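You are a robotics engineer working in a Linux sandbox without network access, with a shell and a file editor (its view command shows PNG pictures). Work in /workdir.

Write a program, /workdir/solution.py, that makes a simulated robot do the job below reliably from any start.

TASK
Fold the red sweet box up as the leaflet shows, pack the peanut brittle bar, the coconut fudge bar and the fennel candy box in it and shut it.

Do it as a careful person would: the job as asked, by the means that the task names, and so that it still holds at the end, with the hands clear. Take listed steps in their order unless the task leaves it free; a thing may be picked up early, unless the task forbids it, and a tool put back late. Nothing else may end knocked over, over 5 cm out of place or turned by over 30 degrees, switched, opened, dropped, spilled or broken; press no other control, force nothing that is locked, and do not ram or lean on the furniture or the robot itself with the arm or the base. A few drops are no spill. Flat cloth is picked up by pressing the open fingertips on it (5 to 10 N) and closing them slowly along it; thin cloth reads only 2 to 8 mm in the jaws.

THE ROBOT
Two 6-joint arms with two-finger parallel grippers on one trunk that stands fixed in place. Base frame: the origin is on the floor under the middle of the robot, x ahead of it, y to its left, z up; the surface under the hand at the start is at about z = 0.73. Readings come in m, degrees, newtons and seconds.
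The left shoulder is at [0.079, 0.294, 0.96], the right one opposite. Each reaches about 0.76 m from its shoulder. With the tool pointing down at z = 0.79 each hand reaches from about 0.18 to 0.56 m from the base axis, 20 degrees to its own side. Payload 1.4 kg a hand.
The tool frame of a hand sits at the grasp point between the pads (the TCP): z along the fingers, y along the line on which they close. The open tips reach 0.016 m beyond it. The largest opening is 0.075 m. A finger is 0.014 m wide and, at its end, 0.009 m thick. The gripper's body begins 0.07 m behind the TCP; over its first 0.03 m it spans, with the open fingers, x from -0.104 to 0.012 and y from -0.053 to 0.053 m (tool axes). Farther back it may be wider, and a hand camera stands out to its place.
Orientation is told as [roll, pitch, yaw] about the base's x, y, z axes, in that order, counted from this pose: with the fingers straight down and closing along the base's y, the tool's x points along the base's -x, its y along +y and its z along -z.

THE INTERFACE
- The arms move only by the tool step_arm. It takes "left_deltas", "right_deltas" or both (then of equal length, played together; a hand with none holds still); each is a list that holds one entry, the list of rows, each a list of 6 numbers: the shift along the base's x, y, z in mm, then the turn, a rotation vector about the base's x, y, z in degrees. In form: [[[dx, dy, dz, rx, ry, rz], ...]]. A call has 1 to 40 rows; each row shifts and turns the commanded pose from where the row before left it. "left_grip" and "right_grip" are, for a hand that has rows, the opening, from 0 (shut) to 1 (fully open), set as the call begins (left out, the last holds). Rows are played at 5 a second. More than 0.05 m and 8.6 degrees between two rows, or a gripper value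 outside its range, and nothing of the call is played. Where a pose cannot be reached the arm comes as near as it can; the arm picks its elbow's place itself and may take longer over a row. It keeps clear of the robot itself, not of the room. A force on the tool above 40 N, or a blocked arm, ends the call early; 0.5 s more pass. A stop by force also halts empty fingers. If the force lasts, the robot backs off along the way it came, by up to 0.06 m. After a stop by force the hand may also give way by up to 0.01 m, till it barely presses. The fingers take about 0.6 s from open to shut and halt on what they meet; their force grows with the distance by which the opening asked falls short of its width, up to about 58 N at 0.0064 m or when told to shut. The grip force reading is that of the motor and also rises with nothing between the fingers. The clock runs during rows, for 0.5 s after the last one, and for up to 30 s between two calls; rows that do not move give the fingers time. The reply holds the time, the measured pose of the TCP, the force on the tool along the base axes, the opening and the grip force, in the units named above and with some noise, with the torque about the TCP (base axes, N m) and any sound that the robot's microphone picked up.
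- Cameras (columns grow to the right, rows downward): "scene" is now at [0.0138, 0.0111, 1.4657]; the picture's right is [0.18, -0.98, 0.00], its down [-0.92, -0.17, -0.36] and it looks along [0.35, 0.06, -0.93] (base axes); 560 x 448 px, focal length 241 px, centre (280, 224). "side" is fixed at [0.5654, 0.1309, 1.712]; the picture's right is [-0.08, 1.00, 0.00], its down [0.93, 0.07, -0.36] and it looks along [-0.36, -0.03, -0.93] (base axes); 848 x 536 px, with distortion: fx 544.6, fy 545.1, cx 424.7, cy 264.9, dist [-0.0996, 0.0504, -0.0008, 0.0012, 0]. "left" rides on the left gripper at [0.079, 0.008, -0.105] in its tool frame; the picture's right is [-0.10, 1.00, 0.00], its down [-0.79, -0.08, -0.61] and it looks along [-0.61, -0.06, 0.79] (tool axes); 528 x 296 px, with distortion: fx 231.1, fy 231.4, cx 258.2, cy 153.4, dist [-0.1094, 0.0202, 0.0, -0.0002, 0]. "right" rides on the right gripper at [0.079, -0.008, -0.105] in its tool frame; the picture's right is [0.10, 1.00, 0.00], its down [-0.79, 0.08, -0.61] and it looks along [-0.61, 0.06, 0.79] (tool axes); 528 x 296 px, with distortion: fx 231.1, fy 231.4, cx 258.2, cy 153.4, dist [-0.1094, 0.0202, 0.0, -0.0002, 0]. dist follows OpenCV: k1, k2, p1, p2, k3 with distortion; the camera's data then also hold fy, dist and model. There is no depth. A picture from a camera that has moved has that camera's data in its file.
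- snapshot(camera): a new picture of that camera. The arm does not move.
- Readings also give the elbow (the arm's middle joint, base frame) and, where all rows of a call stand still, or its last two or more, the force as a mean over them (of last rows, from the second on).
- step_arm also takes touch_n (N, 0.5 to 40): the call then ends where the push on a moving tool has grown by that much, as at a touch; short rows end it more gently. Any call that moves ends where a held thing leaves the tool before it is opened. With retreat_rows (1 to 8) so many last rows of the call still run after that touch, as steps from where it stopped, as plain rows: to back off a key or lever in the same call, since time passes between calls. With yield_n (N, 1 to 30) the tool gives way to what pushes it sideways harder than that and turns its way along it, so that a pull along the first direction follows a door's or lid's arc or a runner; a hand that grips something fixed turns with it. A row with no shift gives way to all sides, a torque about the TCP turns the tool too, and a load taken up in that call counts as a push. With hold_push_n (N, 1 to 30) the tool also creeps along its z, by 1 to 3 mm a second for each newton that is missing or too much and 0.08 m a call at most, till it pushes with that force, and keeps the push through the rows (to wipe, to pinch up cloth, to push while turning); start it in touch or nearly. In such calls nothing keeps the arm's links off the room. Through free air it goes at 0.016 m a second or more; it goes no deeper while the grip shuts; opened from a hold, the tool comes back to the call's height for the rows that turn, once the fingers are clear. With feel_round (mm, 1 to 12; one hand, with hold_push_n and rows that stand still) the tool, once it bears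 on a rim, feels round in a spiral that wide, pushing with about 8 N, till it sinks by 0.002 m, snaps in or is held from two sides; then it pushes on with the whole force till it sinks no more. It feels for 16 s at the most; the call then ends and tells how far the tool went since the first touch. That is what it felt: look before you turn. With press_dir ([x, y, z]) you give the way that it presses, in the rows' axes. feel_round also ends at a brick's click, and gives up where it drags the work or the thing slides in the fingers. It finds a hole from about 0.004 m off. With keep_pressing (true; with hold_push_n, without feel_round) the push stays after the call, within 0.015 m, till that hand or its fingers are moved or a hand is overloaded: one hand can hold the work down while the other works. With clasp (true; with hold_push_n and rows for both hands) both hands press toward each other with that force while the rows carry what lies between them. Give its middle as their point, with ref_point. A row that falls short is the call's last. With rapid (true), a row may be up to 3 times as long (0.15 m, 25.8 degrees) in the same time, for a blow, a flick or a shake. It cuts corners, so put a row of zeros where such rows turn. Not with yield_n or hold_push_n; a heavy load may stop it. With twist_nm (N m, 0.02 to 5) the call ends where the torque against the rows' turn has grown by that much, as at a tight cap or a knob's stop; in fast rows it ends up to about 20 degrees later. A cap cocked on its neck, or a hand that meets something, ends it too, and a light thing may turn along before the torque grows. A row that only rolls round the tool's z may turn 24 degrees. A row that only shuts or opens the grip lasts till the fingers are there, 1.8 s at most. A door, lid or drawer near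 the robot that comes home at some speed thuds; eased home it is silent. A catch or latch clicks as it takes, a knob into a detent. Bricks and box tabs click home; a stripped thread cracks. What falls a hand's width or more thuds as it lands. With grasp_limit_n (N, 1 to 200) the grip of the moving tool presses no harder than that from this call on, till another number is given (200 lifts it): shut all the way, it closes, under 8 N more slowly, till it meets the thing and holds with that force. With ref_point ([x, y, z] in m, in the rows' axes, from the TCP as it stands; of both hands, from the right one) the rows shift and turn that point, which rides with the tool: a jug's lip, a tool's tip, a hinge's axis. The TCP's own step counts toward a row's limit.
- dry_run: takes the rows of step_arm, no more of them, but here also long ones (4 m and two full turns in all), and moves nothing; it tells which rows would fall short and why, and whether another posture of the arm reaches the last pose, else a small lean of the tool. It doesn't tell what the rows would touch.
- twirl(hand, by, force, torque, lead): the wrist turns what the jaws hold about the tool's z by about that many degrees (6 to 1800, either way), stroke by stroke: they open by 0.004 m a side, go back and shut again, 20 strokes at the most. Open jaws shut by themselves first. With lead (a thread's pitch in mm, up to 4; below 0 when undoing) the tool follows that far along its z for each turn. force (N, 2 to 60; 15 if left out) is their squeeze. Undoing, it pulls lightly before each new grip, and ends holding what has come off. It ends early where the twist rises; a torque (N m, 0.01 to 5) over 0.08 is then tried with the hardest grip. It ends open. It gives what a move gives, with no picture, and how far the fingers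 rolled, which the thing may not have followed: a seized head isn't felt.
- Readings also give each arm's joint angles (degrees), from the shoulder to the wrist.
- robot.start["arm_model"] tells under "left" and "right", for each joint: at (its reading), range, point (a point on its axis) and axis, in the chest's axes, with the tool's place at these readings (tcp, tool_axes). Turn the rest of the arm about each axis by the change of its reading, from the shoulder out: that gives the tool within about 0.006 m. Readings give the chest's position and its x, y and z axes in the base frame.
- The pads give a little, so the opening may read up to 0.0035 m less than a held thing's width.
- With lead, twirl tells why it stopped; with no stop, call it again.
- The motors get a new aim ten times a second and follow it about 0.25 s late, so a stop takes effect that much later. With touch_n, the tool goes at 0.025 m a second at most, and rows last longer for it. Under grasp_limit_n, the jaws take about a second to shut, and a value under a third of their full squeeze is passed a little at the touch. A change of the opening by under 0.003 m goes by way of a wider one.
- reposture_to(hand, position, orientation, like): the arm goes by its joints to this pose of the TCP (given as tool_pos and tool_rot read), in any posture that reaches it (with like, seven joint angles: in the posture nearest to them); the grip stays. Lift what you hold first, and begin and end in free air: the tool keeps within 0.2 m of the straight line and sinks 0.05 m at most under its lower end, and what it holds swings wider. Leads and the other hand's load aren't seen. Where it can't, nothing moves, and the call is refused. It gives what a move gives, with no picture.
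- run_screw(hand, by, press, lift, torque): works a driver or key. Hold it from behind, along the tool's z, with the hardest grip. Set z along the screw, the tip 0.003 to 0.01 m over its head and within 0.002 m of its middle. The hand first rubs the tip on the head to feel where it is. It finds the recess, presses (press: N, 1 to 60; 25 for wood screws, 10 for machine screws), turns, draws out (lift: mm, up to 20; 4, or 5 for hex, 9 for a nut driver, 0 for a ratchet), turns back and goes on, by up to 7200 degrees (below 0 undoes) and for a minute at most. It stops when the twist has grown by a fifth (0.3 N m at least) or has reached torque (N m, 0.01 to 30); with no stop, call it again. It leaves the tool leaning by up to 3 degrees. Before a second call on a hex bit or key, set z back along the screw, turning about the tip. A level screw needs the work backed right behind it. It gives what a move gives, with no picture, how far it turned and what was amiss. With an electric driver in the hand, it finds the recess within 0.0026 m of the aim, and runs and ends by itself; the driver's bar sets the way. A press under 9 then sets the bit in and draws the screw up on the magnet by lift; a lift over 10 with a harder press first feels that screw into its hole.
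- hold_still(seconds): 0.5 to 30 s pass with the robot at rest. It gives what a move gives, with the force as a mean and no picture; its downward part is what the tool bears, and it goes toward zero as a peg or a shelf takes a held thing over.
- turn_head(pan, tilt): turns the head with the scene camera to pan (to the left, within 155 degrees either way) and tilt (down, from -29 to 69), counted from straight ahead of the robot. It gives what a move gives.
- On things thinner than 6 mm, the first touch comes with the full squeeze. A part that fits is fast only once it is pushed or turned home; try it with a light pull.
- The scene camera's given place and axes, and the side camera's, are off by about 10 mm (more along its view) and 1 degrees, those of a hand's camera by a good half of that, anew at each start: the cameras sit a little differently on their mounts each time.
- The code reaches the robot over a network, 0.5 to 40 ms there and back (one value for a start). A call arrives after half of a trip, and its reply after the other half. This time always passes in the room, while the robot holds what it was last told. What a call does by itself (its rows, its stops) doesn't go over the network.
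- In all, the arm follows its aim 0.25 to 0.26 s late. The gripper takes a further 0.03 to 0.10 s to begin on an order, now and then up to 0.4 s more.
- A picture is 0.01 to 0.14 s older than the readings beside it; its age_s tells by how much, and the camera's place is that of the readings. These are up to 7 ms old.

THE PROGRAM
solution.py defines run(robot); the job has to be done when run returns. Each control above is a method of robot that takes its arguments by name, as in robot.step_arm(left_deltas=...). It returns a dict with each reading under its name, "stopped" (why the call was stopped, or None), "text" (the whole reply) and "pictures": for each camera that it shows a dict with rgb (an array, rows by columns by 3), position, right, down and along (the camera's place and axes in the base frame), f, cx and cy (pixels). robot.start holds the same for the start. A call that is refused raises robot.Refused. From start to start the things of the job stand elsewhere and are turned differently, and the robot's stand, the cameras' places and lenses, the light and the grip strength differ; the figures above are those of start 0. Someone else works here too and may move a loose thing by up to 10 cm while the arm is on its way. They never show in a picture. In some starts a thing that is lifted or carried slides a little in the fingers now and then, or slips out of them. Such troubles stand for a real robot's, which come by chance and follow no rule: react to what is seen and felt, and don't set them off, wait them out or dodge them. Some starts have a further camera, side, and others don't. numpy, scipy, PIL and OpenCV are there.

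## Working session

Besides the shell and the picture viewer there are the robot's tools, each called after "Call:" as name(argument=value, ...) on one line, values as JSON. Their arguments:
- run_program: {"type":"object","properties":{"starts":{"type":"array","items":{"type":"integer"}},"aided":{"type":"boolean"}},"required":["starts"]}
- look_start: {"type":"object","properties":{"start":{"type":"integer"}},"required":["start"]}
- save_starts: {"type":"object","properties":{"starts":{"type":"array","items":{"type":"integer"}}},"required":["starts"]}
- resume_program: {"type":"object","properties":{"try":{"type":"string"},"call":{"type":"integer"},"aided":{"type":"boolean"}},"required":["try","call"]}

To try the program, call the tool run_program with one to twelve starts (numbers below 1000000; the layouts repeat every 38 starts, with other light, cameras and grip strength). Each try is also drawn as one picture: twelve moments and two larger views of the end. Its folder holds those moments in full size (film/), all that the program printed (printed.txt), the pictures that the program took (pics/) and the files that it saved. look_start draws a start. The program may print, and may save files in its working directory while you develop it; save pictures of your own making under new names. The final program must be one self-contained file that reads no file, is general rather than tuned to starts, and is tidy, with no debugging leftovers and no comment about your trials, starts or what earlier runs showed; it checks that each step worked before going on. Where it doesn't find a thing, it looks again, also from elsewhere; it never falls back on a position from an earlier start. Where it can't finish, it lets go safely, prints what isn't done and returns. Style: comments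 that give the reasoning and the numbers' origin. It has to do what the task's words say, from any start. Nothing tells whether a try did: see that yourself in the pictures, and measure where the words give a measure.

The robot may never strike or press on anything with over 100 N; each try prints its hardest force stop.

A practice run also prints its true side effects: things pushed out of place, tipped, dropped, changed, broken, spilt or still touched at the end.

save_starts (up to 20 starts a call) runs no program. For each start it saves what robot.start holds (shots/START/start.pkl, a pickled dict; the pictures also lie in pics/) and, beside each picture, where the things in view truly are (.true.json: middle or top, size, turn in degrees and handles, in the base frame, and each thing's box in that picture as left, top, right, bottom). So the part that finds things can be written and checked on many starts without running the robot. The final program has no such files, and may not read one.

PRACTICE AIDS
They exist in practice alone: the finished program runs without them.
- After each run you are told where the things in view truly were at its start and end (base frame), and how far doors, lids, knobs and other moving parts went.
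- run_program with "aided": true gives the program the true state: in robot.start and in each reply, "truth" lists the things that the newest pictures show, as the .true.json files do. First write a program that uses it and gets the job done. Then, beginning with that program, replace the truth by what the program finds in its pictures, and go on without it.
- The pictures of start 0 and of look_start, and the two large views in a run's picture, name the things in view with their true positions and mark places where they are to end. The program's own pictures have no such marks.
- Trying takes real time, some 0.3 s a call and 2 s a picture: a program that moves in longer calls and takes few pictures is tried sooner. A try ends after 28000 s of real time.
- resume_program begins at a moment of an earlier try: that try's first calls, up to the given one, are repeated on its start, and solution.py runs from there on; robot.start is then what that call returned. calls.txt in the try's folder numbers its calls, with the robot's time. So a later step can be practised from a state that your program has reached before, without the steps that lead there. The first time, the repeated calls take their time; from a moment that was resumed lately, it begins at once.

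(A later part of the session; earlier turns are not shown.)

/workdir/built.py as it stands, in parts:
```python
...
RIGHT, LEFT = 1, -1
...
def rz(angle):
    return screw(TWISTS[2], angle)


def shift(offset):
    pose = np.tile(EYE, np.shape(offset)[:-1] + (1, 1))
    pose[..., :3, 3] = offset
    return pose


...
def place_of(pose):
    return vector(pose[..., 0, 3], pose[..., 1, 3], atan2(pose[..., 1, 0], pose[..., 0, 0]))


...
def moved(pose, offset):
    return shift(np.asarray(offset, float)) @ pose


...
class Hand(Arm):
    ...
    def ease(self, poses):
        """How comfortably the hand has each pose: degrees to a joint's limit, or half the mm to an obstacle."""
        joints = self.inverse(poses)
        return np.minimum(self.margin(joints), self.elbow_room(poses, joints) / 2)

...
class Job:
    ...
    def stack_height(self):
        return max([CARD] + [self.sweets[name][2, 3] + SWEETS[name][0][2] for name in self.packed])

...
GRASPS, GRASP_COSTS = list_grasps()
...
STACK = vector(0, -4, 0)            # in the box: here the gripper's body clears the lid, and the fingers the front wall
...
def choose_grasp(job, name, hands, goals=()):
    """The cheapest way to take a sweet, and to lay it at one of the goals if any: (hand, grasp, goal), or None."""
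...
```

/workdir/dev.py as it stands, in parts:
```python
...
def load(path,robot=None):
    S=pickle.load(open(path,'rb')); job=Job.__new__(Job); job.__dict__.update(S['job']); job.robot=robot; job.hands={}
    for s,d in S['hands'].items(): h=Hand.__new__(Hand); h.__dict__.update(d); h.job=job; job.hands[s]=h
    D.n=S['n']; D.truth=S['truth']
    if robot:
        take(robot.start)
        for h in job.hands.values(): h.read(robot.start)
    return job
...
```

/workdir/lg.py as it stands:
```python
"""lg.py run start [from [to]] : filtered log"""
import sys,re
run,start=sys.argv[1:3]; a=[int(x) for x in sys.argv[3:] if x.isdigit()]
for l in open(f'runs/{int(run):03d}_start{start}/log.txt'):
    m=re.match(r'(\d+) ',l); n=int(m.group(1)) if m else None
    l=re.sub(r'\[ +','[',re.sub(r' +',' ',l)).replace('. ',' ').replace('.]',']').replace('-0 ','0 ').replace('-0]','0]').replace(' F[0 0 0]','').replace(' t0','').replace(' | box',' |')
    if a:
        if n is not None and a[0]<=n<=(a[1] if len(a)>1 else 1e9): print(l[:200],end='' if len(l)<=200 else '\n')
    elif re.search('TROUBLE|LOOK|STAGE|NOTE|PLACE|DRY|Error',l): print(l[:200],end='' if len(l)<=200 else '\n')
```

```bash
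cd /workdir && python3 lg.py 106 445 735 800; cat src/75_sweets.py
```

```text
735 1489s LOOK 2v 218 0.82 0.001 cpu1.5 [403.5 54.4 5.6] err [-1.5 0.5 0.7] {'front ear': 4} 
735 1489s STAGE pack(peanutbrittlebar)
735 1489s TRY pack(peanutbrittlebar) 1
735 1489s PLACE [405 40 30] left [12]
737 1499s travel:703 r [389 -157 282] err[-2 1 2][1 0 0] w74.9 |[0.5 -0.4 -0.7]
738 1501s carry:1652 l [9 -76 44] err[3 -3 -2][-1 0 0] F[0 0 -2] w2.4 |[13.2 -3.6 23.3]
739 1502s carry:1655 l [49 -60 44] err[0 -2 -2][0 -1 0] F[0 0 -2] w2.4 |[-0.4 -0.5 0 ]
740 1502s retreat:731 l [51 -59 44] err[2 -1 -2][0 -1 0] w2.4 |[-0.9 -1.4 -1 ]
741 1504s retreat:732 l [51 -57 44] err[2 1 -1][0 -1 0] w26.2 |[-1.7 -0.9 0 ]
742 1505s retreat:736 l [84 -59 95] err[0 -1 -1][0 0 0] w26.2 |[-1.7 -0.9 0 ]
744 1510s travel:703 l [115 11 172] err[1 1 0][0 0 -1] w74.5 |[-1.7 -0.9 0 ]
745 1510s LOOK 1v 208 0.74 0.016 UNSOUND cpu0.9 [399.6 43.4 29.6] err [1.1 0.6 -0.8] {'top': -4} 
747 1514s travel:703 l [60 -35 264] err[-1 -1 -4][0 0 0] w74.5 |[-1.7 -0.9 0 ]
748 1514s LOOK 2v 377 0.74 0.008 cpu0.1 [399.6 43.4 29.6] err [1.2 0.8 -0.8] {'top': -4} 
750 1520s travel:703 l [286 250 168] err[2 0 -2][0 0 0] w74.5 |[-1.2 -0.8 0.8]
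753 1524s travel:703 l [293 293 71] err[1 -1 -1][-1 0 0] w74.5 |[-1.2 -0.8 0.8]
755 1525s transfer:1953 l [293 294 26] err[1 0 -1][-1 0 0] w63.5 |[-1.2 -0.8 0.8]
756 1526s transfer:1954 l [292 294 2] err[0 0 -1][0 0 0] w63.5 |[-1.2 -0.8 0.8]
757 1528s transfer:1955 l [293 291 1] err[1 -3 -2][-1 0 0] w36.9 |[-1.2 -0.8 0.8]
758 1530s transfer:1957 l [293 293 1] err[0 -1 -2][0 0 0] w12.7 |[-1.2 -0.8 0.8]
759 1531s transfer:1959 l [292 293 1] err[0 -1 -1][0 0 0] w63.9 |[-1.2 -0.8 0.8]
759 1531s PRINT Trying to pack the peanut brittle bar: the jaws missed the peanut brittle bar
759 1531s TROUBLE Trouble('the jaws missed the peanut brittle bar') ['counted:128', 'pack:2071', 'transfer:1960']
761 1533s retreat:731 l [292 294 1] err[0 0 -1][0 0 0] w63.9 |[-1.2 -0.8 0.8]
762 1534s retreat:732 l [292 294 2] err[0 0 -1][0 0 0] w73.9 |[-1.2 -0.8 0.8]
763 1536s retreat:736 l [293 292 64] err[1 -2 -3][-1 -1 0] w73.9 |[-1.2 -0.8 0.8]
766 1540s travel:703 l [63 38 265] err[1 1 2][0 0 0] w73.9 |[-1.2 -0.8 0.8]
767 1540s LOOK 1v 193 0.80 0.006 cpu0.1 [399.6 43.4 29.6] err [1.3 2.2 -1.1] {'flap': 5, 'top': -4} 
767 1540s TRY pack(peanutbrittlebar) 2
767 1540s PLACE [402.1 43.3 28.5] left [11.7]
769 1546s travel:703 l [284 234 177] err[1 0 -1][0 0 0] w73.9 |[-1.3 -2.2 1.1]
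772 1550s travel:703 l [335 236 152] err[0 1 0][0 0 0] w73.9 |[-1.3 -2.2 1.1]
773 1550s TRY pack(peanutbrittlebar) 3
773 1550s PLACE [402.1 43.3 28.5] left [11.7]
775 1557s travel:703 l [337 216 136] err[-1 0 -1][0 0 0] w73.9 |[-1.3 -2.2 1.1]
778 1562s travel:703 l [324 253 171] err[0 0 0][0 0 0] w73.9 |[-1.3 -2.2 1.1]
779 1562s TRY pack(peanutbrittlebar) 4
779 1562s PLACE [402.1 43.3 28.5] left [11.7]
781 1572s travel:703 l [338 244 170] err[-1 0 0][0 0 0] w73.9 |[-1.3 -2.2 1.1]
784 1575s travel:703 l [335 251 158] err[0 0 0][0 0 0] w73.9 |[-1.3 -2.2 1.1]
785 1575s TRY pack(peanutbrittlebar) 5
785 1575s PLACE [402.1 43.3 28.5] left [11.7]
787 1582s travel:703 l [309 249 186] err[0 1 0][0 0 0] w73.9 |[-1.3 -2.2 1.1]
790 1586s travel:703 l [299 240 157] err[1 -1 -2][0 0 0] w73.9 |[-1.3 -2.2 1.1]
791 1586s TRY pack(peanutbrittlebar) 6
791 1586s PLACE [402.1 43.3 28.5] left [11.7]
793 1593s travel:703 l [328 259 59] err[-1 3 0][1 0 0] w73.9 |[-1.3 -2.2 1.1]
796 1597s travel:703 l [324 240 152] err[0 0 0][0 0 0] w73.9 |[-1.3 -2.2 1.1]
797 1597s TRY pack(peanutbrittlebar) 7
797 1597s PLACE [402.1 43.3 28.5] left [11.7]
799 1605s travel:703 l [323 247 174] err[-1 0 -1][0 0 0] w73.9 |[-1.3 -2.2 1.1]
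# ---------------------------------------------------------------------------------------------------- the sweets

def list_grasps():
    """Grasps across a sweet's width in its own frame, and their costs: upright, square and in the middle is best."""
    lean, roll, yaw, flip, along = (values.ravel() for values in np.meshgrid(
        np.arange(-50, 51, 5), [0, -7, 7, -14, 14], [0, -12, 12, -24, 24], [90, -90], [0, -22, 22]))
    poses = at(np.outer(along, X), rz(yaw) @ rx(roll) @ ry(lean) @ rz(flip) @ DOWN)
    lift = 2.5 - put(poses, np.vstack(hand_parts(45)))[..., 2].min(-1)
    costs = np.abs(lean) + 3 * np.abs(roll) + 2 * np.abs(yaw) + 2 * np.abs(along)
    return moved(poses, np.outer(lift, Z))[lift < 13], costs[lift < 13]


GRASPS, GRASP_COSTS = list_grasps()
UPRIGHT = GRASPS[GRASP_COSTS == 0]
JAW = finger_points(3, 70)
HOUSING = np.vstack([block(BODY.min(0), BODY.max(0), 12), WRIST, CAMERA])
STACK = vector(0, -4, 0)            # in the box: here the gripper's body clears the lid, and the fingers the front wall


def opening(name):
    return SWEETS[name][0][1] + 22


def crowding(hand, name, poses):
    """What it costs that the open hand comes near other things in these poses; infinite if it would hit one."""
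    job, jaw = hand.job, JAW + Y * opening(name) / 2
    fingers = put(poses, np.vstack([jaw, jaw * (1, -1, 1)]))
    gaps = [sweet_distance(other, place, fingers).min() - 2 for other, place in job.sweets.items() if other != name]
    # The fingers may brush the box's walls, which guide them. The gripper's body must not come down on a panel.
    if min(gaps) > 0:
        gaps.append(job.card_distance(put(poses, HOUSING)).min() - 5)
    if min(gaps) > 0:
        gaps.append(job.card_distance(fingers).min() + .7)
    if min(gaps) <= 0:
        return np.inf
    return 5 * np.maximum(6 - np.array(gaps), 0).sum() + 3 * max(48 - job.card_distance(hand.motor(poses)).min(), 0)


def choose_grasp(job, name, hands, goals=()):
    """The cheapest way to take a sweet, and to lay it at one of the goals if any: (hand, grasp, goal), or None."""
    least, choice = np.inf, None
    for hand in hands:
        for goal in goals if len(goals) else [job.sweets[name]]:
            poses = np.array([moved(end @ GRASPS, up * Z) for end in (job.sweets[name], goal) for up in (0, 45)])
            ease = hand.ease(poses).min(0)
            # Each time that an arm has failed to reach, more room is asked for.
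            costs = GRASP_COSTS + 3 * np.maximum(AMPLE - ease, 0)
            costs[ease <= min(2 + 1.5 * len(job.awkward), 7)] = np.inf
            for i in np.argsort(costs):
                if costs[i] < least and (cost := costs[i] + crowding(hand, name, poses[:, i])) < least:
                    least, choice = cost, (hand, GRASPS[i], goal)
    return choice


def held(hand, name):
    return -5 < hand.width - SWEETS[name][0][1] < 8


def lower(hand, pose):
    hand.go(moved(pose, 15 * Z), step=20)
    hand.go(pose, step=8)
    hand.check_arrival(14)


def transfer(name, hand, grasp, goal, height):
    """Pick a sweet up and lay it down at the goal, coming from that height."""
    job = hand.job
    hand.clear_way()
    hand.travel(moved(job.sweets[name] @ grasp, 70 * Z), OPEN)
    # Loose things get moved about, so the last look comes just before the hand goes down.
    found = [] if job.holds(job.sweets[name]) else find_sweet(name, [hand.snap()], job.tints)
    if found and norm(found[0][1][:3, 3] - job.sweets[name][:3, 3]) > 12:
        raise Trouble(f'the {name} has moved')
    pose, job.fresh = job.sweets[name] @ grasp, False
    hand.go(moved(pose, 25 * Z), grip=opening(name))
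    hand.go(pose, step=10)
    hand.go(grip=0, squeeze=18, wait=6)
    if not held(hand, name):
        hand.go(wait=5)                     # the jaws are sometimes late
    if not held(hand, name):
        hand.go(grip=opening(name), wait=3)
        raise Trouble(f'the jaws missed the {name}')
    hand.load = put(inv(grasp), solid(name))
    try:
        hand.go(moved(pose, 45 * Z), step=15)
        if held(hand, name):
            hand.travel(moved(goal @ grasp, height * Z))
        if held(hand, name):
            lower(hand, goal @ grasp)
        if not held(hand, name):
            raise Trouble(f'the {name} slipped out')
    except Trouble:
        if held(hand, name):                # it is laid back, not dropped
            hand.go(moved(hand.pose(), 40 * Z), step=15)
            hand.travel(moved(pose, 45 * Z))
            lower(hand, pose)
            hand.go(grip=opening(name) - 4, wait=3)
        raise
    finally:
        hand.load = np.zeros((0, 3))
    job.sweets[name] = goal
    hand.go(grip=opening(name) - 4, wait=3)
    hand.go(moved(hand.aim, (height + 20) * Z), step=20)


def room_for(job, name, poses):
    """How far a sweet would lie from the table's edge, the things on the table, the card and the other sweets."""
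    outlines = put(poses, block(*footprint(name)[::2], 30))
    gaps = [FLOOR.read(np.minimum(job.room.table, job.room.free), outlines) + 15, job.card_distance(outlines)]
    gaps += [sweet_distance(other, pose, outlines) for other, pose in job.sweets.items() if other != name]
    return np.min(gaps, (0, 2))


def draw_out(job, name):
    """A fingertip drags a sweet that no hand can grasp: in the box to its middle, elsewhere toward open table."""
    pose = job.sweets[name]
    if job.holds(pose):
        ways, gains = (put(job.box, STACK) - pose[None, :3, 3]) * (1, 1, 0), np.ones(1)
    else:
        ways = put(rz(np.arange(0, 360, 20)), 55 * X)
        now, midway, then = (room_for(job, name, moved(pose, part * ways)) for part in (0, .5, 1))
        gains = np.minimum(then, 30) / 30 + unit(ways) @ unit(vector(400, .7 * pose[1, 3], 0) - pose[:3, 3])
        ways, gains = (values[np.minimum(midway, then) > np.minimum(now - 3, 10)] for values in (ways, gains))
    if not len(ways):
        raise Trouble(f'the {name} is hemmed in')
    drag(job, put(pose, vector([-20, 0, 20], 0, SWEETS[name][0][2])), ways, gains)


def set_aside(job, name):
    """Lay a sweet where it is easy to pick up again, away from where the box and the hands have been or will be."""
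    job.let_go()
    job.spot(name)
    choice = choose_grasp(job, name, job.hands.values())
    if choice is None:
        return draw_out(job, name)
    hand, grasp, _ = choice
    goals = lying(*np.mgrid[140:540:20, -560:561:20, 0:360:30].reshape(3, -1))
    ease = np.minimum(hand.ease(goals @ grasp), np.max([hand.ease(goals @ upright) for upright in UPRIGHT], 0))
    gap = room_for(job, name, goals)
    unswept = FLOOR.read(FLOOR.distance(job.swept), put(goals, footprint(name))).min(-1)
    # The box is worked on in front of either shoulder, and its panels reach about 300 mm from its middle.
    busy = [job.box[:3, 3], vector(400, 110 * hand.side, 0), vector(400, -110 * hand.side, 0)]
    aloof = cKDTree(busy).query(goals[:, :3, 3])[0]
    scores = (np.minimum(unswept, 70) + np.minimum(gap, 60) / 2 + np.minimum(aloof, 360) / 4
              + 3 * np.minimum(ease, AMPLE) - norm(goals[:, :3, 3] - job.sweets[name][:3, 3]) / 50)
    allowed = np.flatnonzero((gap > 30) & (ease > 5))
    for goal in goals[allowed[np.argsort(-scores[allowed])]]:
        if norm(difference(goal, job.sweets[name])) < 25:
            return
        if np.isfinite(crowding(hand, name, moved(goal @ grasp, np.outer((0, 45), Z)))):
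            return transfer(name, hand, grasp, goal, 50)
    draw_out(job, name)


def make_way(job, boxes, poses, spots=np.zeros((0, 3))):
    """Set aside the sweets that the box would meet on its way, or the hands at its end. Tells if there were any."""
    card = put(boxes, np.vstack([rim(job.angles), block((-93, -59, 0), (93, 59, 1), 24)])).reshape(-1, 3)
    points = np.vstack([card, spots, *[hand.points(hand.world(pose, boxes[-1]), OPEN) for hand, pose, _ in poses]])
    job.swept |= FLOOR.fill(hull_of(points[points[:, 2] < 40]))

    def may_stay(name, pose):
        """One that has been moved three times comes to no harm by being pushed along, if it stays on the table."""
        pushed = put(boxes @ inv(job.box), pose[:3, 3])
        return (name in job.packed or job.holds(pose) or sweet_distance(name, pose, points).min() > 20
                or (job.moves.count(name) > 2 and FLOOR.read(job.room.table, pushed).min() > 25))

    in_the_way = [name for name, pose in job.sweets.items() if not may_stay(name, pose)]
    for name in in_the_way:
        job.moves.append(name)
        set_aside(job, name)
    return bool(in_the_way)


def stowed(job, name):
    """Whether a sweet lies in the box, clear of the strips along the walls where the wings and the flap come down,
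    and, if another is to go on top of it, near the middle."""
    pose = inv(job.box) @ job.sweets[name]
    clear = (np.abs(put(pose, footprint(name))[:, :2] - (0, 6)) < (76, 53)).all()
    return clear and (len(job.packed) == len(SWEETS) - 1 or (np.abs(pose[:2, 3] - STACK[:2]) < (24, 16)).all())


def pack(job, name):
    """Stack a sweet in the middle of the box, or as near to it as the one below allows."""
    below = [put(inv(job.box), job.sweets[other][:3, 3]) for other in job.packed[-1:]]
    goal = shift(np.mean([STACK, *below], 0) * (1, 1, 0) + Z * (job.stack_height() + 1))
    side = LEFT if job.sweets[name][1, 3] > -100 else RIGHT
    hand = arrange(job, [moved(goal @ UPRIGHT[0], up * Z) for up in (0, 90)], [side])
    job.spot(name)
    if not stowed(job, name):
        choice = choose_grasp(job, name, [hand], job.box @ goal @ rz([0, 180]))
        if choice is None:
            return draw_out(job, name) if job.holds(job.sweets[name]) else set_aside(job, name)
        transfer(name, *choice, 85)
        job.spot(name)
    if stowed(job, name):
        job.packed.append(name)
```

```bash
cd /workdir && for s in 436 421; do echo == $s; python3 lg.py 106 $s | sed -n '/STAGE shut_lid/,$p' | cut -c1-150; done; python3 lg.py 106 436 931 985 | cut -c1-190
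```

```text
== 436
895 1596s STAGE shut_lid()
895 1596s PLACE [317.8 -102.9 6.5] left [12]
905 1626s TROUBLE Trouble('injected') ['counted:128', 'shut_lid:2632', 'tuck_lid:2584']
916 1636s LOOK 2v 80 0.47 0.005 UNSOUND cpu11.7 [301.3 -60.6 34.9] err [1 0.8 0.8] {'lid': 67, 'flap': -33, 'left wing': -15} 
919 1651s LOOK 3v 192 0.49 0.029 UNSOUND cpu16.6 [300.3 -59.6 31.9] err [1 -0.8 -0.4] {'left wing': -23} 
922 1670s LOOK 4v 161 0.28 0.027 UNSOUND cpu38.8 [368.3 -58.8 20.9] err [-22.3 -63 11.8] {'front': 21, 'lid': 42, 'flap': -10, 'left wing': -27} 
925 1703s LOOK 3v 51 0.11 0.050 UNSOUND cpu27.7 [369.3 -58.8 19.9] err [-10.1 -55.8 -3.1] {'back': -5, 'lid': 64, 'flap': 20, 'left wing': -15} 
928 1733s LOOK 4v 113 0.30 0.113 UNSOUND cpu30.8 [369.3 -58.8 19.9] err [-0.2 2 0.3] {'front': -5, 'back': -5, 'lid': 22, 'left wing': -32} 
931 1766s LOOK 3v 191 0.71 0.004 cpu12.9 [369.3 -58.8 19.9] err [0.2 0.1 0.5] {'front': 16, 'left wing': -28} WRONG
954 1822s LOOK 2v 395 0.72 0.000 cpu6.1 [372.3 -61.8 21.9] err [-1 1.2 0 ] {} 
954 1822s PLACE [373 -60.4 21.9] left [12]
985 1883s LOOK 2v 164 0.74 0.000 cpu6.7 [394.3 -52.8 21.9] err [0.5 -1.4 -0.2] {'lid': -9} WRONG
1006 1935s LOOK 2v 229 0.88 0.000 cpu1.7 [402.3 -67.8 29.9] err [0.5 -0.2 -0.6] {'left wing': 13} WRONG
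1029 1982s LOOK 2v 325 0.74 0.000 cpu12.0 [410.3 -67.9 33.9] err [-1.3 0 -0.1] {'lid': 4} 
1029 1982s PLACE [409.6 -66.7 33.7] left [12]
1060 2049s LOOK 2v 116 0.47 0.021 UNSOUND cpu18.8 [452.3 -48 23.9] err [-5.4 -8 10.3] {'lid': 6} 
1063 2070s LOOK 3v 209 0.51 0.017 UNSOUND cpu25.9 [452.3 -48 23.9] err [0.3 -1.2 -0.3] {} 
1066 2102s LOOK 4v 254 0.43 0.015 UNSOUND cpu46.5 [452.3 -48 23.9] err [0.6 -21.7 -0.2] {'left wing': 5} 
1069 2136s LOOK 3v 312 0.77 0.002 cpu31.2 [452.3 -48 23.9] err [1 -1.3 -0.3] {'front': -6, 'left wing': 4} 
1090 2209s LOOK 2v 339 0.75 0.000 cpu2.2 [452.3 -48 23.9] err [-0.2 -0.1 -0.6] {} 
== 421
963 1858s STAGE shut_lid()
963 1858s PLACE [326 -52.5 -0.5] right [12]
975 1895s TROUBLE Trouble('injected') ['counted:128', 'shut_lid:2632', 'tuck_lid:2584']
986 1908s LOOK 2v 305 0.68 0.001 cpu10.9 [336.2 -51.7 -1.2] err [0.2 -2.2 0.8] {} 
1009 1965s LOOK 2v 342 0.79 0.005 cpu1.8 [342.2 -53.8 -3.2] err [0.6 0.2 -0.4] {'lid': 4} 
1009 1965s PLACE [342.4 -54.4 -3.6] left [12]
1038 2020s LOOK 2v 219 0.87 0.002 cpu2.0 [358.2 -55.8 -3.2] err [1.5 -0.2 0.2] {} 
1059 2069s LOOK 2v 343 0.75 0.000 cpu0.4 [365.2 -59.9 -6.2] err [0.5 1.7 0.2] {} 
1059 2069s PLACE [366.8 -60.5 -6.1] right [12]
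1087 2120s LOOK 2v 206 0.61 0.000 UNSOUND cpu12.0 [374.2 -60.9 -5.2] err [-0.2 0.8 -0.1] {'lid': -4} 
1090 2135s LOOK 3v 341 0.71 0.000 cpu15.2 [374.2 -60.9 -5.2] err [0 0.8 0 ] {} 
931 1766s LOOK 3v 191 0.71 0.004 cpu12.9 [369.3 -58.8 19.9] err [0.2 0.1 0.5] {'front': 16, 'left wing': -28} WRONG
931 1766s TRY shut_lid() 2
933 1784s travel:703 l [409 68 281] err[-2 0 1][1 0 0] w74.5 |[-0.2 -0.1 -0.5]
935 1789s travel:703 r [119 -72 103] err[1 -1 -2][0 0 0] w0.2 |[-0.2 -0.1 -0.5]
936 1790s pin:1762 r [82 -54 79] err[-2 0 -1][0 0 0] w0.2 |[-0.2 -0.1 -0.5]
937 1791s pin:1763 r [85 -53 68] err[-1 3 2][1 1 0] F[0 0 -8] w0.2 top=83 |[-0.2 -0.1 -0.5]
939 1795s travel:703 l [-5 -73 203] err[0 2 -4][0 -1 0] w0.1 |[-0.2 -0.1 -0.5]
940 1797s raise_lid:2540 l [-5 -74 149] err[0 1 -3][0 0 0] w0.1 |[-0.2 -0.1 -0.5]
941 1799s bend:1529 l [-6 25 195] err[-1 -5 -2][-1 0 0] w0.1 lid=-10 flap=64 |[-0.2 -0.1 -0.5]
943 1806s raise_lid:2543 l [-3 -74 207] err[2 0 0][0 0 0] w0.1 lid=-1 flap=62 |[-0.2 -0.1 -0.5]
944 1807s retreat:731 r [82 -52 73] err[-1 3 2][1 1 0] w0.2 |[-0.2 -0.1 0.5]
945 1808s retreat:732 r [81 -56 74] err[-2 -2 3][0 1 0] w25.9 |[3.6 1.7 1.5]
946 1810s retreat:736 r [124 -74 114] err[2 -1 2][0 0 0] w25.9 |[3.6 1.7 1.5]
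948 1814s travel:703 l [411 68 279] err[0 0 -1][0 0 0] w0.1 |[3.6 1.7 1.5]
950 1817s travel:703 r [124 -6 213] err[2 1 1][0 0 0] w74.6 |[3.6 1.7 1.5]
953 1822s travel:703 r [-59 -81 271] err[3 0 -1][-1 -1 0] w74.6 |[3.6 1.7 1.5]
954 1822s LOOK 2v 395 0.72 0.000 cpu6.1 [372.3 -61.8 21.9] err [-1 1.2 0 ] {} 
954 1822s TRY shut_lid() 3
954 1822s PLACE [373 -60.4 21.9] left [12]
956 1842s travel:703 r [237 -186 281] err[-1 -1 1][0 0 0] w74.6 |[1 -1.2 0 ]
958 1846s travel:703 l [-6 61 255] err[-2 3 0][0 0 0] w54.5 |[1 -1.2 0 ]
959 1847s tuck_lid:2576 l [-6 65 210] err[-1 1 0][0 0 0] w54.5 |[1 -1.2 0 ]
960 1848s tuck_lid:2577 l [1 11 168] err[1 -5 -9][-1 -1 0] F[0 0 -5] w54.5 lid=12 flap=105 |[1 -1.2 0 ]
961 1849s tuck_lid:2578 l [3 -7 159] err[3 -8 -12][-1 -1 0] F[0 0 -5] w40.5 flap=110 |[1 -1.2 0 ]
962 1851s tuck_lid:2580 l [4 22 147] err[4 4 -5][0 -1 -1] F[0 2.5 -6 ] w39.9 lid=24 flap=112 |[0.7 14.1 1 ]
963 1853s tuck_lid:2584 l [5 14 135] err[5 10 -4][1 -1 -1] F[0 1.5 -6 ] w44.6 lid=32 |[0.9 17.2 1 ]
964 1854s tuck_lid:2584 l [5 4 117] err[5 10 -6][1 -1 -1] F[0 1.5 -6 ] w50.0 lid=44 flap=109 |[0.9 17.2 1 ]
965 1855s tuck_lid:2584 l [5 -4 102] err[5 9 -7][1 -1 -1] F[0 1.5 -6 ] w53.8 lid=55 flap=105 |[0.9 17.2 1 ]
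966 1856s tuck_lid:2584 l [4 -7 95] err[4 10 0][1 -1 -1] F[0 1.5 -6 ] w57.6 lid=60 flap=102 |[0.9 17.2 0 ]
967 1858s tuck_lid:2584 l [5 -16 70] err[5 2 -12][1 -1 0] F[0 1.5 -6 ] w61.9 lid=81 flap=82 |[0 17.6 0 ]
968 1859s tuck_lid:2596 l [5 14 72] err[5 0 -7][0 -1 -1] F[0 -1 -8] w61.7 lid=86 flap=58 |[0 17.6 0 ]
969 1860s insist:627 l [5 13 72] err[5 0 -7][0 -2 0] F[0 -1 -6.7] w61.7 |[0 17.6 0 ]
970 1860s insist:627 l [6 14 72] err[6 0 -7][0 -2 -1] F[0 -1 -5.3] w61.7 |[0 17.6 0 ]
971 1861s insist:627 l [6 13 71] err[6 -1 -8][0 -2 -1] F[0 -1 -3.8] w61.7 |[0 17.6 0 ]
972 1862s tuck_lid:2598 l [5 11 72] err[5 4 -7][1 -1 -1] F[0 -1 -3.8] w74.5 |[0.5 21.7 0 ]
973 1863s press_home:2603 l [4 18 71] err[4 3 3][1 -1 -1] F[0 0 -7] w74.2 flap=51 |[0.5 21.7 0 ]
974 1864s insist:627 l [4 18 71] err[4 3 3][1 -1 -1] F[0 0 -7.7] w74.2 |[0.5 21.7 0 ]
975 1864s insist:627 l [4 18 71] err[4 3 3][1 -1 -1] F[0 0 -8.3] w74.4 flap=49 |[0.5 21.7 0 ]
976 1865s insist:627 l [4 18 71] err[4 3 3][1 -1 -1] F[0 0 -8.9] w74.4 |[0.5 21.7 0 ]
978 1875s press_home:2609 l [-4 -19 76] err[-1 0 0][0 0 0] w74.5 lid=84 flap=54 |[0.9 22.6 0 ]
979 1876s press_home:2610 l [-4 -24 144] err[-2 1 -2][0 0 0] w74.6 lid=54 flap=59 |[0.9 22.6 0 ]
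981 1879s travel:703 l [111 -34 180] err[-1 2 2][0 0 0] w74.6 |[0.9 22.6 0 ]
984 1883s travel:703 l [52 -44 121] err[4 1 0][0 -1 0] w74.6 lid=57 |[0.9 22.6 0 ]
985 1883s LOOK 2v 164 0.74 0.000 cpu6.7 [394.3 -52.8 21.9] err [0.5 -1.4 -0.2] {'lid': -9} WRONG
985 1883s TRY shut_lid() 4
```

```bash
cd /workdir && ls runs/106_start445 | head -30; ls runs/106_start445/pics | tail -30; cat runs/106_start445/printed.txt | tail -12 | cut -c1-250; grep -n -i "peanut" runs/106_start445/log.txt | cut -c1-220 | tail -30; cat fake2.py | head -70
```

```text
calls.txt
film
film.png
log.txt
looks
pics
printed.txt
solution.py
st
views
811_left.json
811_left.png
814_left.json
814_left.png
827_left.json
827_left.png
830_left.json
830_left.png
833_left.json
833_left.png
836_left.json
836_left.png
839_left.json
839_left.png
842_left.json
842_left.png
845_left.json
845_left.png
848_left.json
848_left.png
851_left.json
851_left.png
855_left.json
855_left.png
858_left.json
858_left.png
861_left.json
861_left.png
864_left.json
864_left.png
5 (('wide', 0), None, -30, 20)
survey():1 front():2 back():3 ear(1,back):1 ear(1,front):1 ear(-1,back):1 ear(-1,front):1 side(-1):6 side(1):5 troubles 3
EXC 803 Enough('tries pack(peanutbrittlebar)') if n[0]>D.tries.get(name.split('(')[0],5): raise Enough('tries '+name)
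calls 803 clock 1608 real 3397 cpu 348
32:81 121s SURVEY [-4.  -1.9  0.6] [('peanut', array([   0.2,    1.1, -179.9])), ('coconu', array([ -2. ,   1.4, 179. ])), ('fennel', array([  -3.3,    0.5, -179.8]))]
569:735 1489s STAGE pack(peanutbrittlebar)
570:735 1489s TRY pack(peanutbrittlebar) 1
589:759 1531s PRINT Trying to pack the peanut brittle bar: the jaws missed the peanut brittle bar
590:759 1531s TROUBLE Trouble('the jaws missed the peanut brittle bar') ['counted:128', 'pack:2071', 'transfer:1960']
596:767 1540s TRY pack(peanutbrittlebar) 2
600:773 1550s TRY pack(peanutbrittlebar) 3
604:779 1562s TRY pack(peanutbrittlebar) 4
608:785 1575s TRY pack(peanutbrittlebar) 5
612:791 1586s TRY pack(peanutbrittlebar) 6
616:797 1597s TRY pack(peanutbrittlebar) 7
620:803 1608s TRY pack(peanutbrittlebar) 8
642:dev.Enough: tries pack(peanutbrittlebar)
"""Kinematic smoke test: python3 fake.py survey_dir [x y dir]"""
import sys; sys.path.insert(0,'/workdir')
import built as B, pickle, glob, time, collections
from built import *
import dev
from dev import hook,D
D.verbose=False; dev.log=lambda *a:None; B.print=print; dev.save=lambda *a:None
np.set_printoptions(precision=0,suppress=True,linewidth=200)
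import re,exp
n=int(re.search(r'(\d+) \d+s TRY fold_flap',open(sys.argv[1]+'/log.txt').read()).group(1)); job=dev.load(sys.argv[1]+f'/st/{n:04d}.pkl')
for n in SWEETS:
    if job.sweets[n] is None: job.sweets[n]=G@dev.true_sweet(n)
if len(sys.argv)>4: x,y,d=map(float,sys.argv[2:5]); job.box=lying(x,y,d-90)
v=pickle.load(open(sorted(glob.glob(sys.argv[1]+'/views/*.pkl'))[0],'rb'))
for h in job.hands.values(): h.low[2]=17; h.holding=None; h.listed=[0]*7; h.blind=v.border|shadow(h.mount,*hand_parts(OPEN)[:3])
class S: t=0; pics=0; worst=collections.defaultdict(lambda:np.full(6,99.))
def who():
    f=sys._getframe(2); names=[]
    while f: names.append(f.f_code.co_name); f=f.f_back
    return [n for n in names if n not in ('move','go','_','<lambda>','call','approach','bend','<module>','persist')]
def call(job,control,**k):
    if control=='hold_still': S.t+=k['seconds']
    if control=='step_arm':
        for h in job.hands.values():
            if h.name+'_deltas' in k:
                S.t+=.5+.2*len(k[h.name+'_deltas'][0]); h.joints=h.planned; h.reported=h.forward(h.joints)[0]; w=who()
                if h.name+'_grip' in k:
                    h.width=75*k[h.name+'_grip']
                    if h.width==0: h.width={'play':66,'shut_jaws':2.3,'hold':2.3,'transfer':42,'press_tabs':9}.get(w[0],0)
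                c=h.clearances(h.joints[None],h.width)[0][0]; key=w[0]+' '+h.name[0]; S.worst[key]=(c[3]<-5 and print('        tight',key,put(h.aim,TIP),place_of(job.box)) or 0)+np.minimum(S.worst[key],np.r_[c,h.margin(h.joints)])
    if who()[0]=='press_tabs': job.clicks=2*len(job.locked)+2
    return {'stopped':None,'text':'','heard':'click'}
Job.call=call
def snap(h): S.pics+=1; return None
Hand.snap=snap
class F: pass
def track(job,views): f=F(); f.box=job.box; f.angles=job.angles; f.sound=True; f.doubt=np.zeros(23); return f
Job.track=track
Job.spot=lambda job,name: job.look_at(job.sweets[name][:3,3],job.free_hands())
B.find_sweet=lambda *a:[]
@hook(Job,'expect')
def _(old,job,a,*b):
    if a.get('back')==13: a['back']=20
    if 92 in a.values(): a['back']=72
    old(job,a,*b)
def traced(name):
    f=getattr(B,name)
    def g(*a,**k):
        r=f(*a,**k)
        if name=='best_place': print('      place',r[0]+(0,0,90),r[1].hand.name,rate(job,r[0][None],r[1],*a[2:]).round(1))
        if name=='shove': print('      shoved to',place_of(job.box)+(0,0,90))
        if name=='transfer': print('      moved',a[0],place_of(a[3]))
        return r
    setattr(B,name,g)
for n in ('best_place','shove','transfer'): traced(n)
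def _do(job,name,old=B.draw_out): old(job,name); job.sweets[name]=moved(job.sweets[name],45*unit(vector(400,.7*job.sweets[name][1,3],0)-job.sweets[name][:3,3])); print('drawn',name)
B.draw_out=_do
import traceback
@hook(Job,'recover')
def _(old,job):
    print('   at',[f'{f.name}:{f.lineno}' for f in traceback.extract_tb(sys.exc_info()[2])][1:]); S.t+=0; S.bad=getattr(S,'bad',0)+1
    if S.bad>1: sys.exit()
    old(job)
@hook(Hand,'travel')
def _(old,hand,pose,*a):
    try: return old(hand,pose,*a)
    except OutOfReach:
        goal=hand.solve(pose)[0]; print('from',hand.planned,'to',goal,hand.clearances(np.array([hand.planned,goal]),hand.width)[0].tolist() and '',put(inv(job.box)@hand.aim,TIP),put(inv(job.box)@pose,TIP))
        if '-v' in sys.argv: print(hand.clearances(np.linspace(hand.planned,goal,12),hand.width)[0].T); dev.pickle.dump((dev.state(job),hand.side,pose),open('v/s.pkl','wb'))
        raise
```

```bash
cd /workdir && cat src/60_job.py
```

```text
# ---------------------------------------------------------------------------------------------------- knowing the scene

BOX_SPREAD = np.array([8, 8, .7, .4, .4, 4])        # how far a step may shift and turn the box unawares
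WANTED = np.r_[.7, .7, 9, 9, 9, .3, np.full(len(NAMES), 1.5)]       # how well a look should tell its place and folds


class Job:
    def __init__(self, robot):
        self.robot, self.rng = robot, np.random.default_rng(1)
        self.hands = {side: Hand(self, side) for side in (RIGHT, LEFT)}
        self.room, self.tints, self.sweets = Room(), {}, {}
        self.box, self.angles = None, dict.fromkeys(NAMES, 0.)
        self.outcomes = []                  # other angles that the steps since the last look may have left
        self.fresh = False                  # whether nothing has been touched since the last look
        self.locked, self.packed = [], []   # sides whose tabs are in their slots; sweets that are in the box
        self.swept, self.moves = FLOOR.fill(), []       # where sweets have been in the way, and which
        self.awkward = []                   # places of the box at which an arm has failed to reach in this stage
        self.clicks, self.done = 0, []      # how many tabs have clicked; the steps taken on a side wall or the lid

    def call(self, control, **arguments):
        try:
            reply = getattr(self.robot, control)(**arguments)
        except self.robot.Refused as refusal:
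            raise Trouble(f'{control} was refused: {refusal}')
        if control not in ('snapshot', 'dry_run'):
            self.clicks += reply.get('heard', '').count('click')
            for hand in self.hands.values():
                hand.read(reply)
        return reply

    def wait(self, seconds):
        stopped = self.call('hold_still', seconds=seconds).get('stopped')
        if stopped:
            for hand in self.hands.values():
                hand.reset()
            raise Trouble(stopped)

    def free_hands(self):
        return [hand for hand in self.hands.values() if not hand.holding]

    def let_go(self):
        for hand in self.hands.values():
            if hand.holding:
                hand.retreat()

    def recover(self):
        """Get both hands clear after a trouble. Near each other the arms cut rows short unsaid, so both are reset."""
        self.fresh = False
        for hand in sorted(self.hands.values(), key=lambda hand: bool(hand.holding)):
            for _ in range(2):
                try:
                    cramped = (hand.clearances(hand.joints[None], hand.width)[0] < 20).any()
                    if hand.holding or hand.force.any() or cramped:
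                        hand.retreat()
                    hand.settle()
                    break
                except Trouble as trouble:
                    print(f'Backing off: {trouble}')

    def card_distance(self, points):
        distance = np.full(points.shape[:-1], 60.)
        if self.box is not None:
            local, extent = put(inv(self.box), points), corners(self.angles)
            near = ((local > extent.min(0) - 40) & (local < extent.max(0) + 40)).all(-1)
            distance[near] = np.minimum(card_distance(local[near], self.angles), 60)
        return distance

    def survey(self):
        """Look over the table, calibrate both arms on the flat blank, and map the free table and the sweets."""
        self.box, views = None, []
        for hand in self.hands.values():
            hand.go(grip=OPEN, wait=3)
            views.append(hand.snap())
        for hand in self.hands.values():
            for x, y, tilt in ((370, 220, 25), (290, 190, 0), (225, 300, -8), (250, 380, 12)):
                views += hand.snap_from(hand.upright(vector(x, -hand.side * y, 225), tilt))
            own = [view for view in views if view.side == hand.side]
            hand.mount = fit_mount(hand, own)
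            for view in own:
                view.settle(hand)
        self.box = self.find_blank(views)
        sightings = [sighting for view in views for sighting in self.sight_blank(view)]
        for hand in self.hands.values():
            self.calibrate(sightings)
            hand.other.park()
            for pose in self.spread_lookouts(hand, [view.joints for view, *_ in sightings if view.side == hand.side]):
                for view in hand.snap_from(pose):
                    views.append(view)
                    sightings += self.sight_blank(view)
        self.calibrate(sightings, check=True)
        for view in views:
            view.settle(self.hands[view.side])
        ring = put(self.box, SHEET.points[np.abs(np.min(OUTSIDE, 0) - 20) < 1])
        for side in self.hands:
            self.tints[side] = np.median(np.vstack([look_up(colours(view), project(view.camera, ring[view.sees(ring)]))
                                                    for view in views if view.side == side]), 0)
        for name in SWEETS:
            found = find_sweet(name, views, self.tints)
            self.sweets[name] = found[0][1] if found else None
            if not found or found[0][0] > 8:
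                self.spot(name)
        self.room.survey(views, self.tints, [put(self.box, outline) for outline in OUTLINES]
                         + [put(pose, solid(name)) for name, pose in self.sweets.items()], self.hands[LEFT].pivots[0])
        self.fresh = True

    @staticmethod
    def fit_blank(view, guesses):
        """The flat blank as an arm sees it before calibration, when it may be 40 mm and 6 degrees off."""
        fits = [Fit([view], guess, {}, (40, 40, 25, 5, 5, 8), slack=(0, 0), reaches=(22, 16, 10, 6, 4, 2.5, 2))
                for guess in guesses]
        return [fit for fit in fits if fit.share > .75 and fit.matched > 70]

    def find_blank(self, views):
        reds = on_floor(views, [view.card for view in views])
        for peak in peaks_of(reds, 80, 2):
            around = peak + block((-150, -150, 0), (150, 150, 1), 30)
            for view in sorted(views, key=lambda view: -view.sees(around).sum())[:4]:
                fits = self.fit_blank(view, search_box([view], {}, peak, 130, 180))
                if fits:
                    return lying(*place_of(max(fits, key=lambda fit: fit.matched).box))
        raise Trouble('the flat blank is not to be seen')

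    def sight_blank(self, view):
        """The blank's pose in the camera's frame and the weight that it deserves, if the view shows it well."""
        fits = (self.fit_blank(view, [self.box])
                or self.fit_blank(view, search_box([view], {}, place_of(self.box), 90, 16)[:1]))
        floor = np.diag(np.repeat([.6, .12], 3) ** 2)       # what the arm model leaves unexplained
        return [(view, inv(view.camera) @ fit.box, inv(np.linalg.cholesky(fit.covariance[:6, :6] + floor)))
                for fit in fits]

    def spread_lookouts(self, hand, visited):
        """Lookouts on the blank with the joints as far apart as can be, in the order of a short round."""
        poses, joints, shares = hand.lookouts(put(self.box, EDGE_POINTS[::6]), 270, 420)
        if len(poses) < 20:
            raise Trouble(f'the {hand.name} hand cannot get a look at the blank')
        chosen = []
        for _ in range(8):
            novelty = norm(joints[:, None] - np.vstack([hand.joints, *visited, *joints[chosen]])).min(1)
            chosen.append((novelty * np.minimum(shares, .7) ** 4).argmax())
        last = hand.joints
        while chosen:
            nearest = chosen.pop(np.abs(joints[chosen] - last).max(1).argmin())
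            last = joints[nearest]
            yield poses[nearest]

    def calibrate(self, sightings, check=False):
        """Find the errors of both arms, and the blank's place, that make all sightings of the blank agree."""
        own = {side: [(view.joints, view.lag, seen, weight) for view, seen, weight in sightings if view.side == side]
               for side in self.hands}
        groups = {side: [np.array(column) for column in zip(*rows)] for side, rows in own.items()}

        def misses(state):
            for (side, hand), errors in zip(self.hands.items(), state[:36].reshape(2, 18)):
                if groups[side]:
                    joints, lags, seen, weights = groups[side]
                    blank = hand.true(joints, lags, ERROR_MEAN + ERROR_SPREAD * errors)[0] @ hand.mount @ seen
                    yield dot(weights, difference(blank, lying(*state[36:]))[:, None])

        state = least_squares(lambda state: np.r_[np.vstack([*misses(state)]).ravel(), state[:36]],
                              np.r_[np.zeros(36), place_of(self.box)], loss='soft_l1', f_scale=2, max_nfev=20).x
        agreeing = [(norm(miss) < 6).sum() for miss in misses(state)]
        if check and (len(agreeing) < 2 or min(agreeing) < 6 or sum(agreeing) < .8 * len(sightings)):
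            raise Trouble('the sightings of the blank disagree')
        self.box = lying(*state[36:])
        for hand, errors in zip(self.hands.values(), state[:36].reshape(2, 18)):
            hand.errors = ERROR_MEAN + ERROR_SPREAD * errors
            hand.aim = hand.true(hand.planned, -hand.lead)[0]

    # ---- following the box as it is folded

    def expect(self, *outcomes):
        """The angles that the coming step should leave; after them, those that it leaves when it goes wrong."""
        self.outcomes += [{name: self.angles[name] for name in outcomes[0]}, *outcomes[1:]]
        self.angles, self.fresh = self.angles | outcomes[0], False

    def in_doubt(self):
        return [name for name in NAMES if any(name in outcome for outcome in self.outcomes)]

    def spreads(self):
        """How far each crease may be from where it is thought to be."""
        spreads = dict.fromkeys(NAMES, 5) | {'base': 3 if self.angles['base'] > 3 else .3}
        spreads |= dict.fromkeys(self.in_doubt(), 15)
        spreads |= {on_side(name, side): .5 for side in self.locked for name in SIDE_PANELS if name != 'wing'}
        return np.array(list(spreads.values()))

    def best_lookout(self, hand, known):
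        """The lookout that tells most about what is least known, and the inverse covariance that it would leave."""
        poses, joints, shares = hand.lookouts(put(self.box, corners(self.angles)), 190, 340)
        nearest = cKDTree(put(self.box, rim(self.angles))).query((poses @ hand.mount)[:, :3, 3])[0]
        # Close up, the card is too thick for the model of its edges.
        effort = np.abs(joints - hand.joints).max(1) / 100 + np.maximum(130 - nearest, 0) / 20
        panels, other, options = self.box @ frames(self.angles), hand.other.bulk(), []
        for i in np.argsort(effort / 4 - shares)[:30]:
            camera = poses[i] @ hand.mount
            points, across, numbers, on_red = visible_edges(camera, panels)
            effects = np.c_[twist_effects(points, across, self.box[:3, 3]),
                            crease_effects(panels, points, across, numbers)]
            effects /= (1 + on_red + norm(points - camera[:3, 3]) / FOCAL)[:, None]
            effects = effects[~look_up(hand.blind | shadow(camera, *other), project(camera, points))]
            then = known + effects.T @ effects
            options.append((np.log1p(np.diag(inv(then)) / WANTED ** 2).sum() + effort[i], i, then))
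        if not options:
            raise Trouble(f'the {hand.name} hand cannot get a look at the box')
        _, i, known = min(options)
        return poses[i], known

    def look(self):
        """Measure the box's place and folds, from as many sides as it takes to be sure of them."""
        if self.fresh:
            return
        hand = min(self.free_hands(), key=lambda hand: norm(put(inv(self.box) @ hand.aim, TIP)))
        hand.clear_way()
        known, views, misfits = np.diag(1 / np.r_[BOX_SPREAD, self.spreads()] ** 2), [], 0
        for _ in range(10 if len(self.free_hands()) == 2 else 7):       # a box that is held may look better once let go
            if misfits == 2:                                # any panel may have been knocked
                self.outcomes.append({name: self.angles[name] for name in NAMES[1:]})
            if misfits % 2:                                 # an overview helps to find the box again
                place = self.box[:3, 3] + self.rng.normal(0, 15 * misfits, 3) * (1, 1, 0)
                views = views[-2:] + self.look_at(place, [hand], 180)
            else:
                pose, known = self.best_lookout(hand, known)
                views = views[-3:] + hand.snap_from(pose)
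            if len(views) > bool(self.outcomes):
                fit = self.track(views)
                # In the end the edges alone decide: something unknown may hide a part of the card.
                if fit.sound or (misfits > 6 and fit.share > .68 and fit.stray < .06):
                    self.adopt(fit)
                    doubted = [6 + NAMES.index(name) for name in self.in_doubt() if not name.endswith(('top', 'inner'))]
                    if len(views) > 2 or (fit.doubt < 2 * WANTED)[[0, 1, 5, *doubted]].all():
                        self.outcomes, self.fresh = [], True
                        return
                misfits += not fit.sound or misfits % 2
        raise Trouble('the box does not look as it should')

    def adopt(self, fit):
        self.move_box(lying(*place_of(fit.box)))
        self.angles = fit.angles | {'base': max(fit.angles['base'], 0)}

    def move_box(self, box):
        for name in self.packed:
            self.sweets[name] = box @ inv(self.box) @ self.sweets[name]
        self.box = box

    def track(self, views):
        """The best fit among the expected state, likely mishaps, other places, and other angles of single creases."""
        for view in views:
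            view.blind |= grown(shadow(view.camera, *[put(pose, solid(name)) for name, pose in self.sweets.items()]), 3)
            if put(self.box, rim(self.angles))[:, 0].min() < BEAM[1, 0] + 60:   # card under the beam is hidden or dark
                view.blind |= shadow(view.camera, block(BEAM[0] * (1, 1, 0), BEAM[1] + (18, 0, 50), 40)) & ~view.card
            if len(self.locked) == 2:                       # wherever the sweets lie in the box, they hide its inside
                inside = shadow(view.camera, put(self.box, block((-80, -52, CARD), (80, 52, 55), 200)))
                view.blind |= grown(inside & ~view.card, 2)
        guesses = [self.angles] + [self.angles | outcome for outcome in self.outcomes]
        if len(self.free_hands()) == 2 and not self.locked:         # the box may have rocked back onto its lid
            guesses += [guess | {'base': angle, 'back': angle} for guess in guesses if 5 < guess['back'] < 95
                        for angle in min(guess['back'], 75) + np.array([0, 7])]
        if self.angles['base'] > 3:
            guesses.append(self.angles | {'base': 0})
        guesses = [guess for i, guess in enumerate(guesses) if guess not in guesses[:i]]
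        spreads = self.spreads()

        def fit(box, angles):
            return Fit(views, box, angles, BOX_SPREAD, spreads + 5 * RIDES_ON[0] * (angles['base'] > 3))

        def merit(fit):
            return fit.score - 2 * sum(np.log1p(((fit.angles[name] - self.angles[name]) / spread) ** 2)
                                       for name, spread in zip(NAMES, spreads) if spread > 1)

        fits = [fit(self.box, guess) for guess in guesses]
        if not any(fit.sound and fit.share > .72 for fit in fits):
            for guess in guesses:
                fits += [fit(box, guess) for box in search_box(views, guess, place_of(self.box), 150, 40)[:2]]
                if guess['back'] > 8:
                    fits += [fit(self.box, guess | {'back': guess['back'] + more}) for more in (-14, -7, 7, 14)]
        best = max(fits, key=merit)
        for number, name in enumerate(NAMES):
            if spreads[number] > 1 and name != 'base' and 'top' not in name and best.support[name] < .65:
                # The panels that ride on this crease may have been bent to make up for it, so they start afresh.
                start = best.angles | {other: best.guess[other] for other in np.array(NAMES)[RIDES_ON[:, number]]}
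                step = 6 if name in ('back', 'lid') else 15
                angles = start[name] + step * np.arange(-3, 4) if spreads[number] < 15 else np.arange(-20, 125, step)
                if spreads[number] > 5 or best.doubt[6 + number] < 4 or name in ('back', 'lid'):
                    fits = [fit(lying(*place_of(best.box)), start | {name: angle}) for angle in angles]
                    better = [fit for fit in fits if fit.support[name] > .6 and fit.matched > best.matched + 4]
                    best = max([best] + better, key=merit)
        # What the pictures do not bear out stays as it was thought to be.
        best.angles |= {name: best.guess[name] for name in NAMES if best.support[name] < .4}
        return best

    # ---- finding the sweets

    def look_at(self, place, hands, size=70):
        """A picture of a place on the table, and of what lies within the size of it, from well above."""
        options = []
        for hand in hands:
            square = place + block((-size, -size, 0), (size, size, 1), 50)
            poses, joints, shares = hand.lookouts(square, 130 + size, 270 + size)
            sights = unit((poses @ hand.mount)[:, :3, 3] - place)
            merits = shares + sights[:, 2] - np.abs(joints - hand.joints).max(1) / 400
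            options += [(merit, hand, pose) for merit, pose in zip(merits, poses)]
        if not options:
            return []
        _, hand, pose = max(options, key=lambda option: option[0])
        hand.clear_way()
        return hand.snap_from(pose)

    def holds(self, pose):
        """Whether a sweet at this pose is in the box."""
        return (np.abs(put(inv(self.box), pose[:3, 3])[:2]) < (90, 59)).all()

    def stack_height(self):
        return max([CARD] + [self.sweets[name][2, 3] + SWEETS[name][0][2] for name in self.packed])

    def spot(self, name):
        """Find a sweet: where it was last seen, else in the box, else all over the table. A find gets a close look."""
        places = [self.box[:3, 3], *vector([350, 480, 330, 500, 330, 350, 480], [280, 130, 80, -80, 450, -280, 330], 0)]
        if self.sweets[name] is not None:
            places.insert(0, self.sweets[name][:3, 3])
        for _ in range(12):
            if places:
                place = places.pop(0)
                views = self.look_at(place, self.free_hands())
                found = [option for option in find_sweet(name, views, self.tints, self.stack_height())
                         if self.holds(option[1])]
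                found = found or find_sweet(name, views, self.tints)
                if found and found[0][0] < 6.5 and norm(found[0][1][:3, 3] - place) < 110:
                    self.sweets[name] = found[0][1]
                    return self.spot_neighbours(name, views)
                places[:0] = [pose[:3, 3] for _, pose in found[:1]]
        raise Trouble(f'the {name} is not to be seen')

    def spot_neighbours(self, name, views):
        """The loose sweets beside one may have been pushed about as well."""
        for other, old in self.sweets.items():
            if other != name and old is not None and not self.holds(old):
                for doubt, pose in find_sweet(other, views, self.tints)[:1]:
                    if doubt < 6 and max(norm(pose[:3, 3] - near[:3, 3]) for near in (old, self.sweets[name])) < 130:
                        self.sweets[other] = pose
```

```bash
cd /workdir && ls runs/106_start445/st | tail -12; cat > t445.py <<'E'
import sys; sys.path.insert(0,'/workdir')
import built as B, dev, exp
from built import *
np.set_printoptions(precision=1,suppress=True,linewidth=200)
name='peanut brittle bar'
for n in (735,767,773,779):
    try: job=dev.load(f'runs/106_start445/st/{n:04d}.pkl')
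    except Exception as e: print(n,e); continue
    print(n,{k[:6]:place_of(v) for k,v in job.sweets.items()},job.sweets[name][2,3],place_of(job.box),job.awkward)
    hand=job.hands[LEFT]
    goal = shift(STACK + Z * (job.stack_height() + 1))
    for g in ((), job.box @ goal @ rz([0, 180])):
        c=choose_grasp(job,name,[hand],g)
        print('  ',None if c is None else (np.flatnonzero((GRASPS==c[1]).all((1,2))), GRASP_COSTS[(GRASPS==c[1]).all((1,2))]))
    for g in job.box @ goal @ rz([0, 180]):
        poses = np.array([moved(end @ GRASPS, up * Z) for end in (job.sweets[name], g) for up in (0, 45)])
        e=hand.ease(poses)
        print('   ease ok',(e>2).sum(1),(e.min(0)>2).sum(), e.min(0).max())
E
timeout 200 python3 t445.py
```

```text
0604.pkl
0637.pkl
0656.pkl
0684.pkl
0708.pkl
0735.pkl
0767.pkl
0773.pkl
0779.pkl
0785.pkl
0791.pkl
0797.pkl
```

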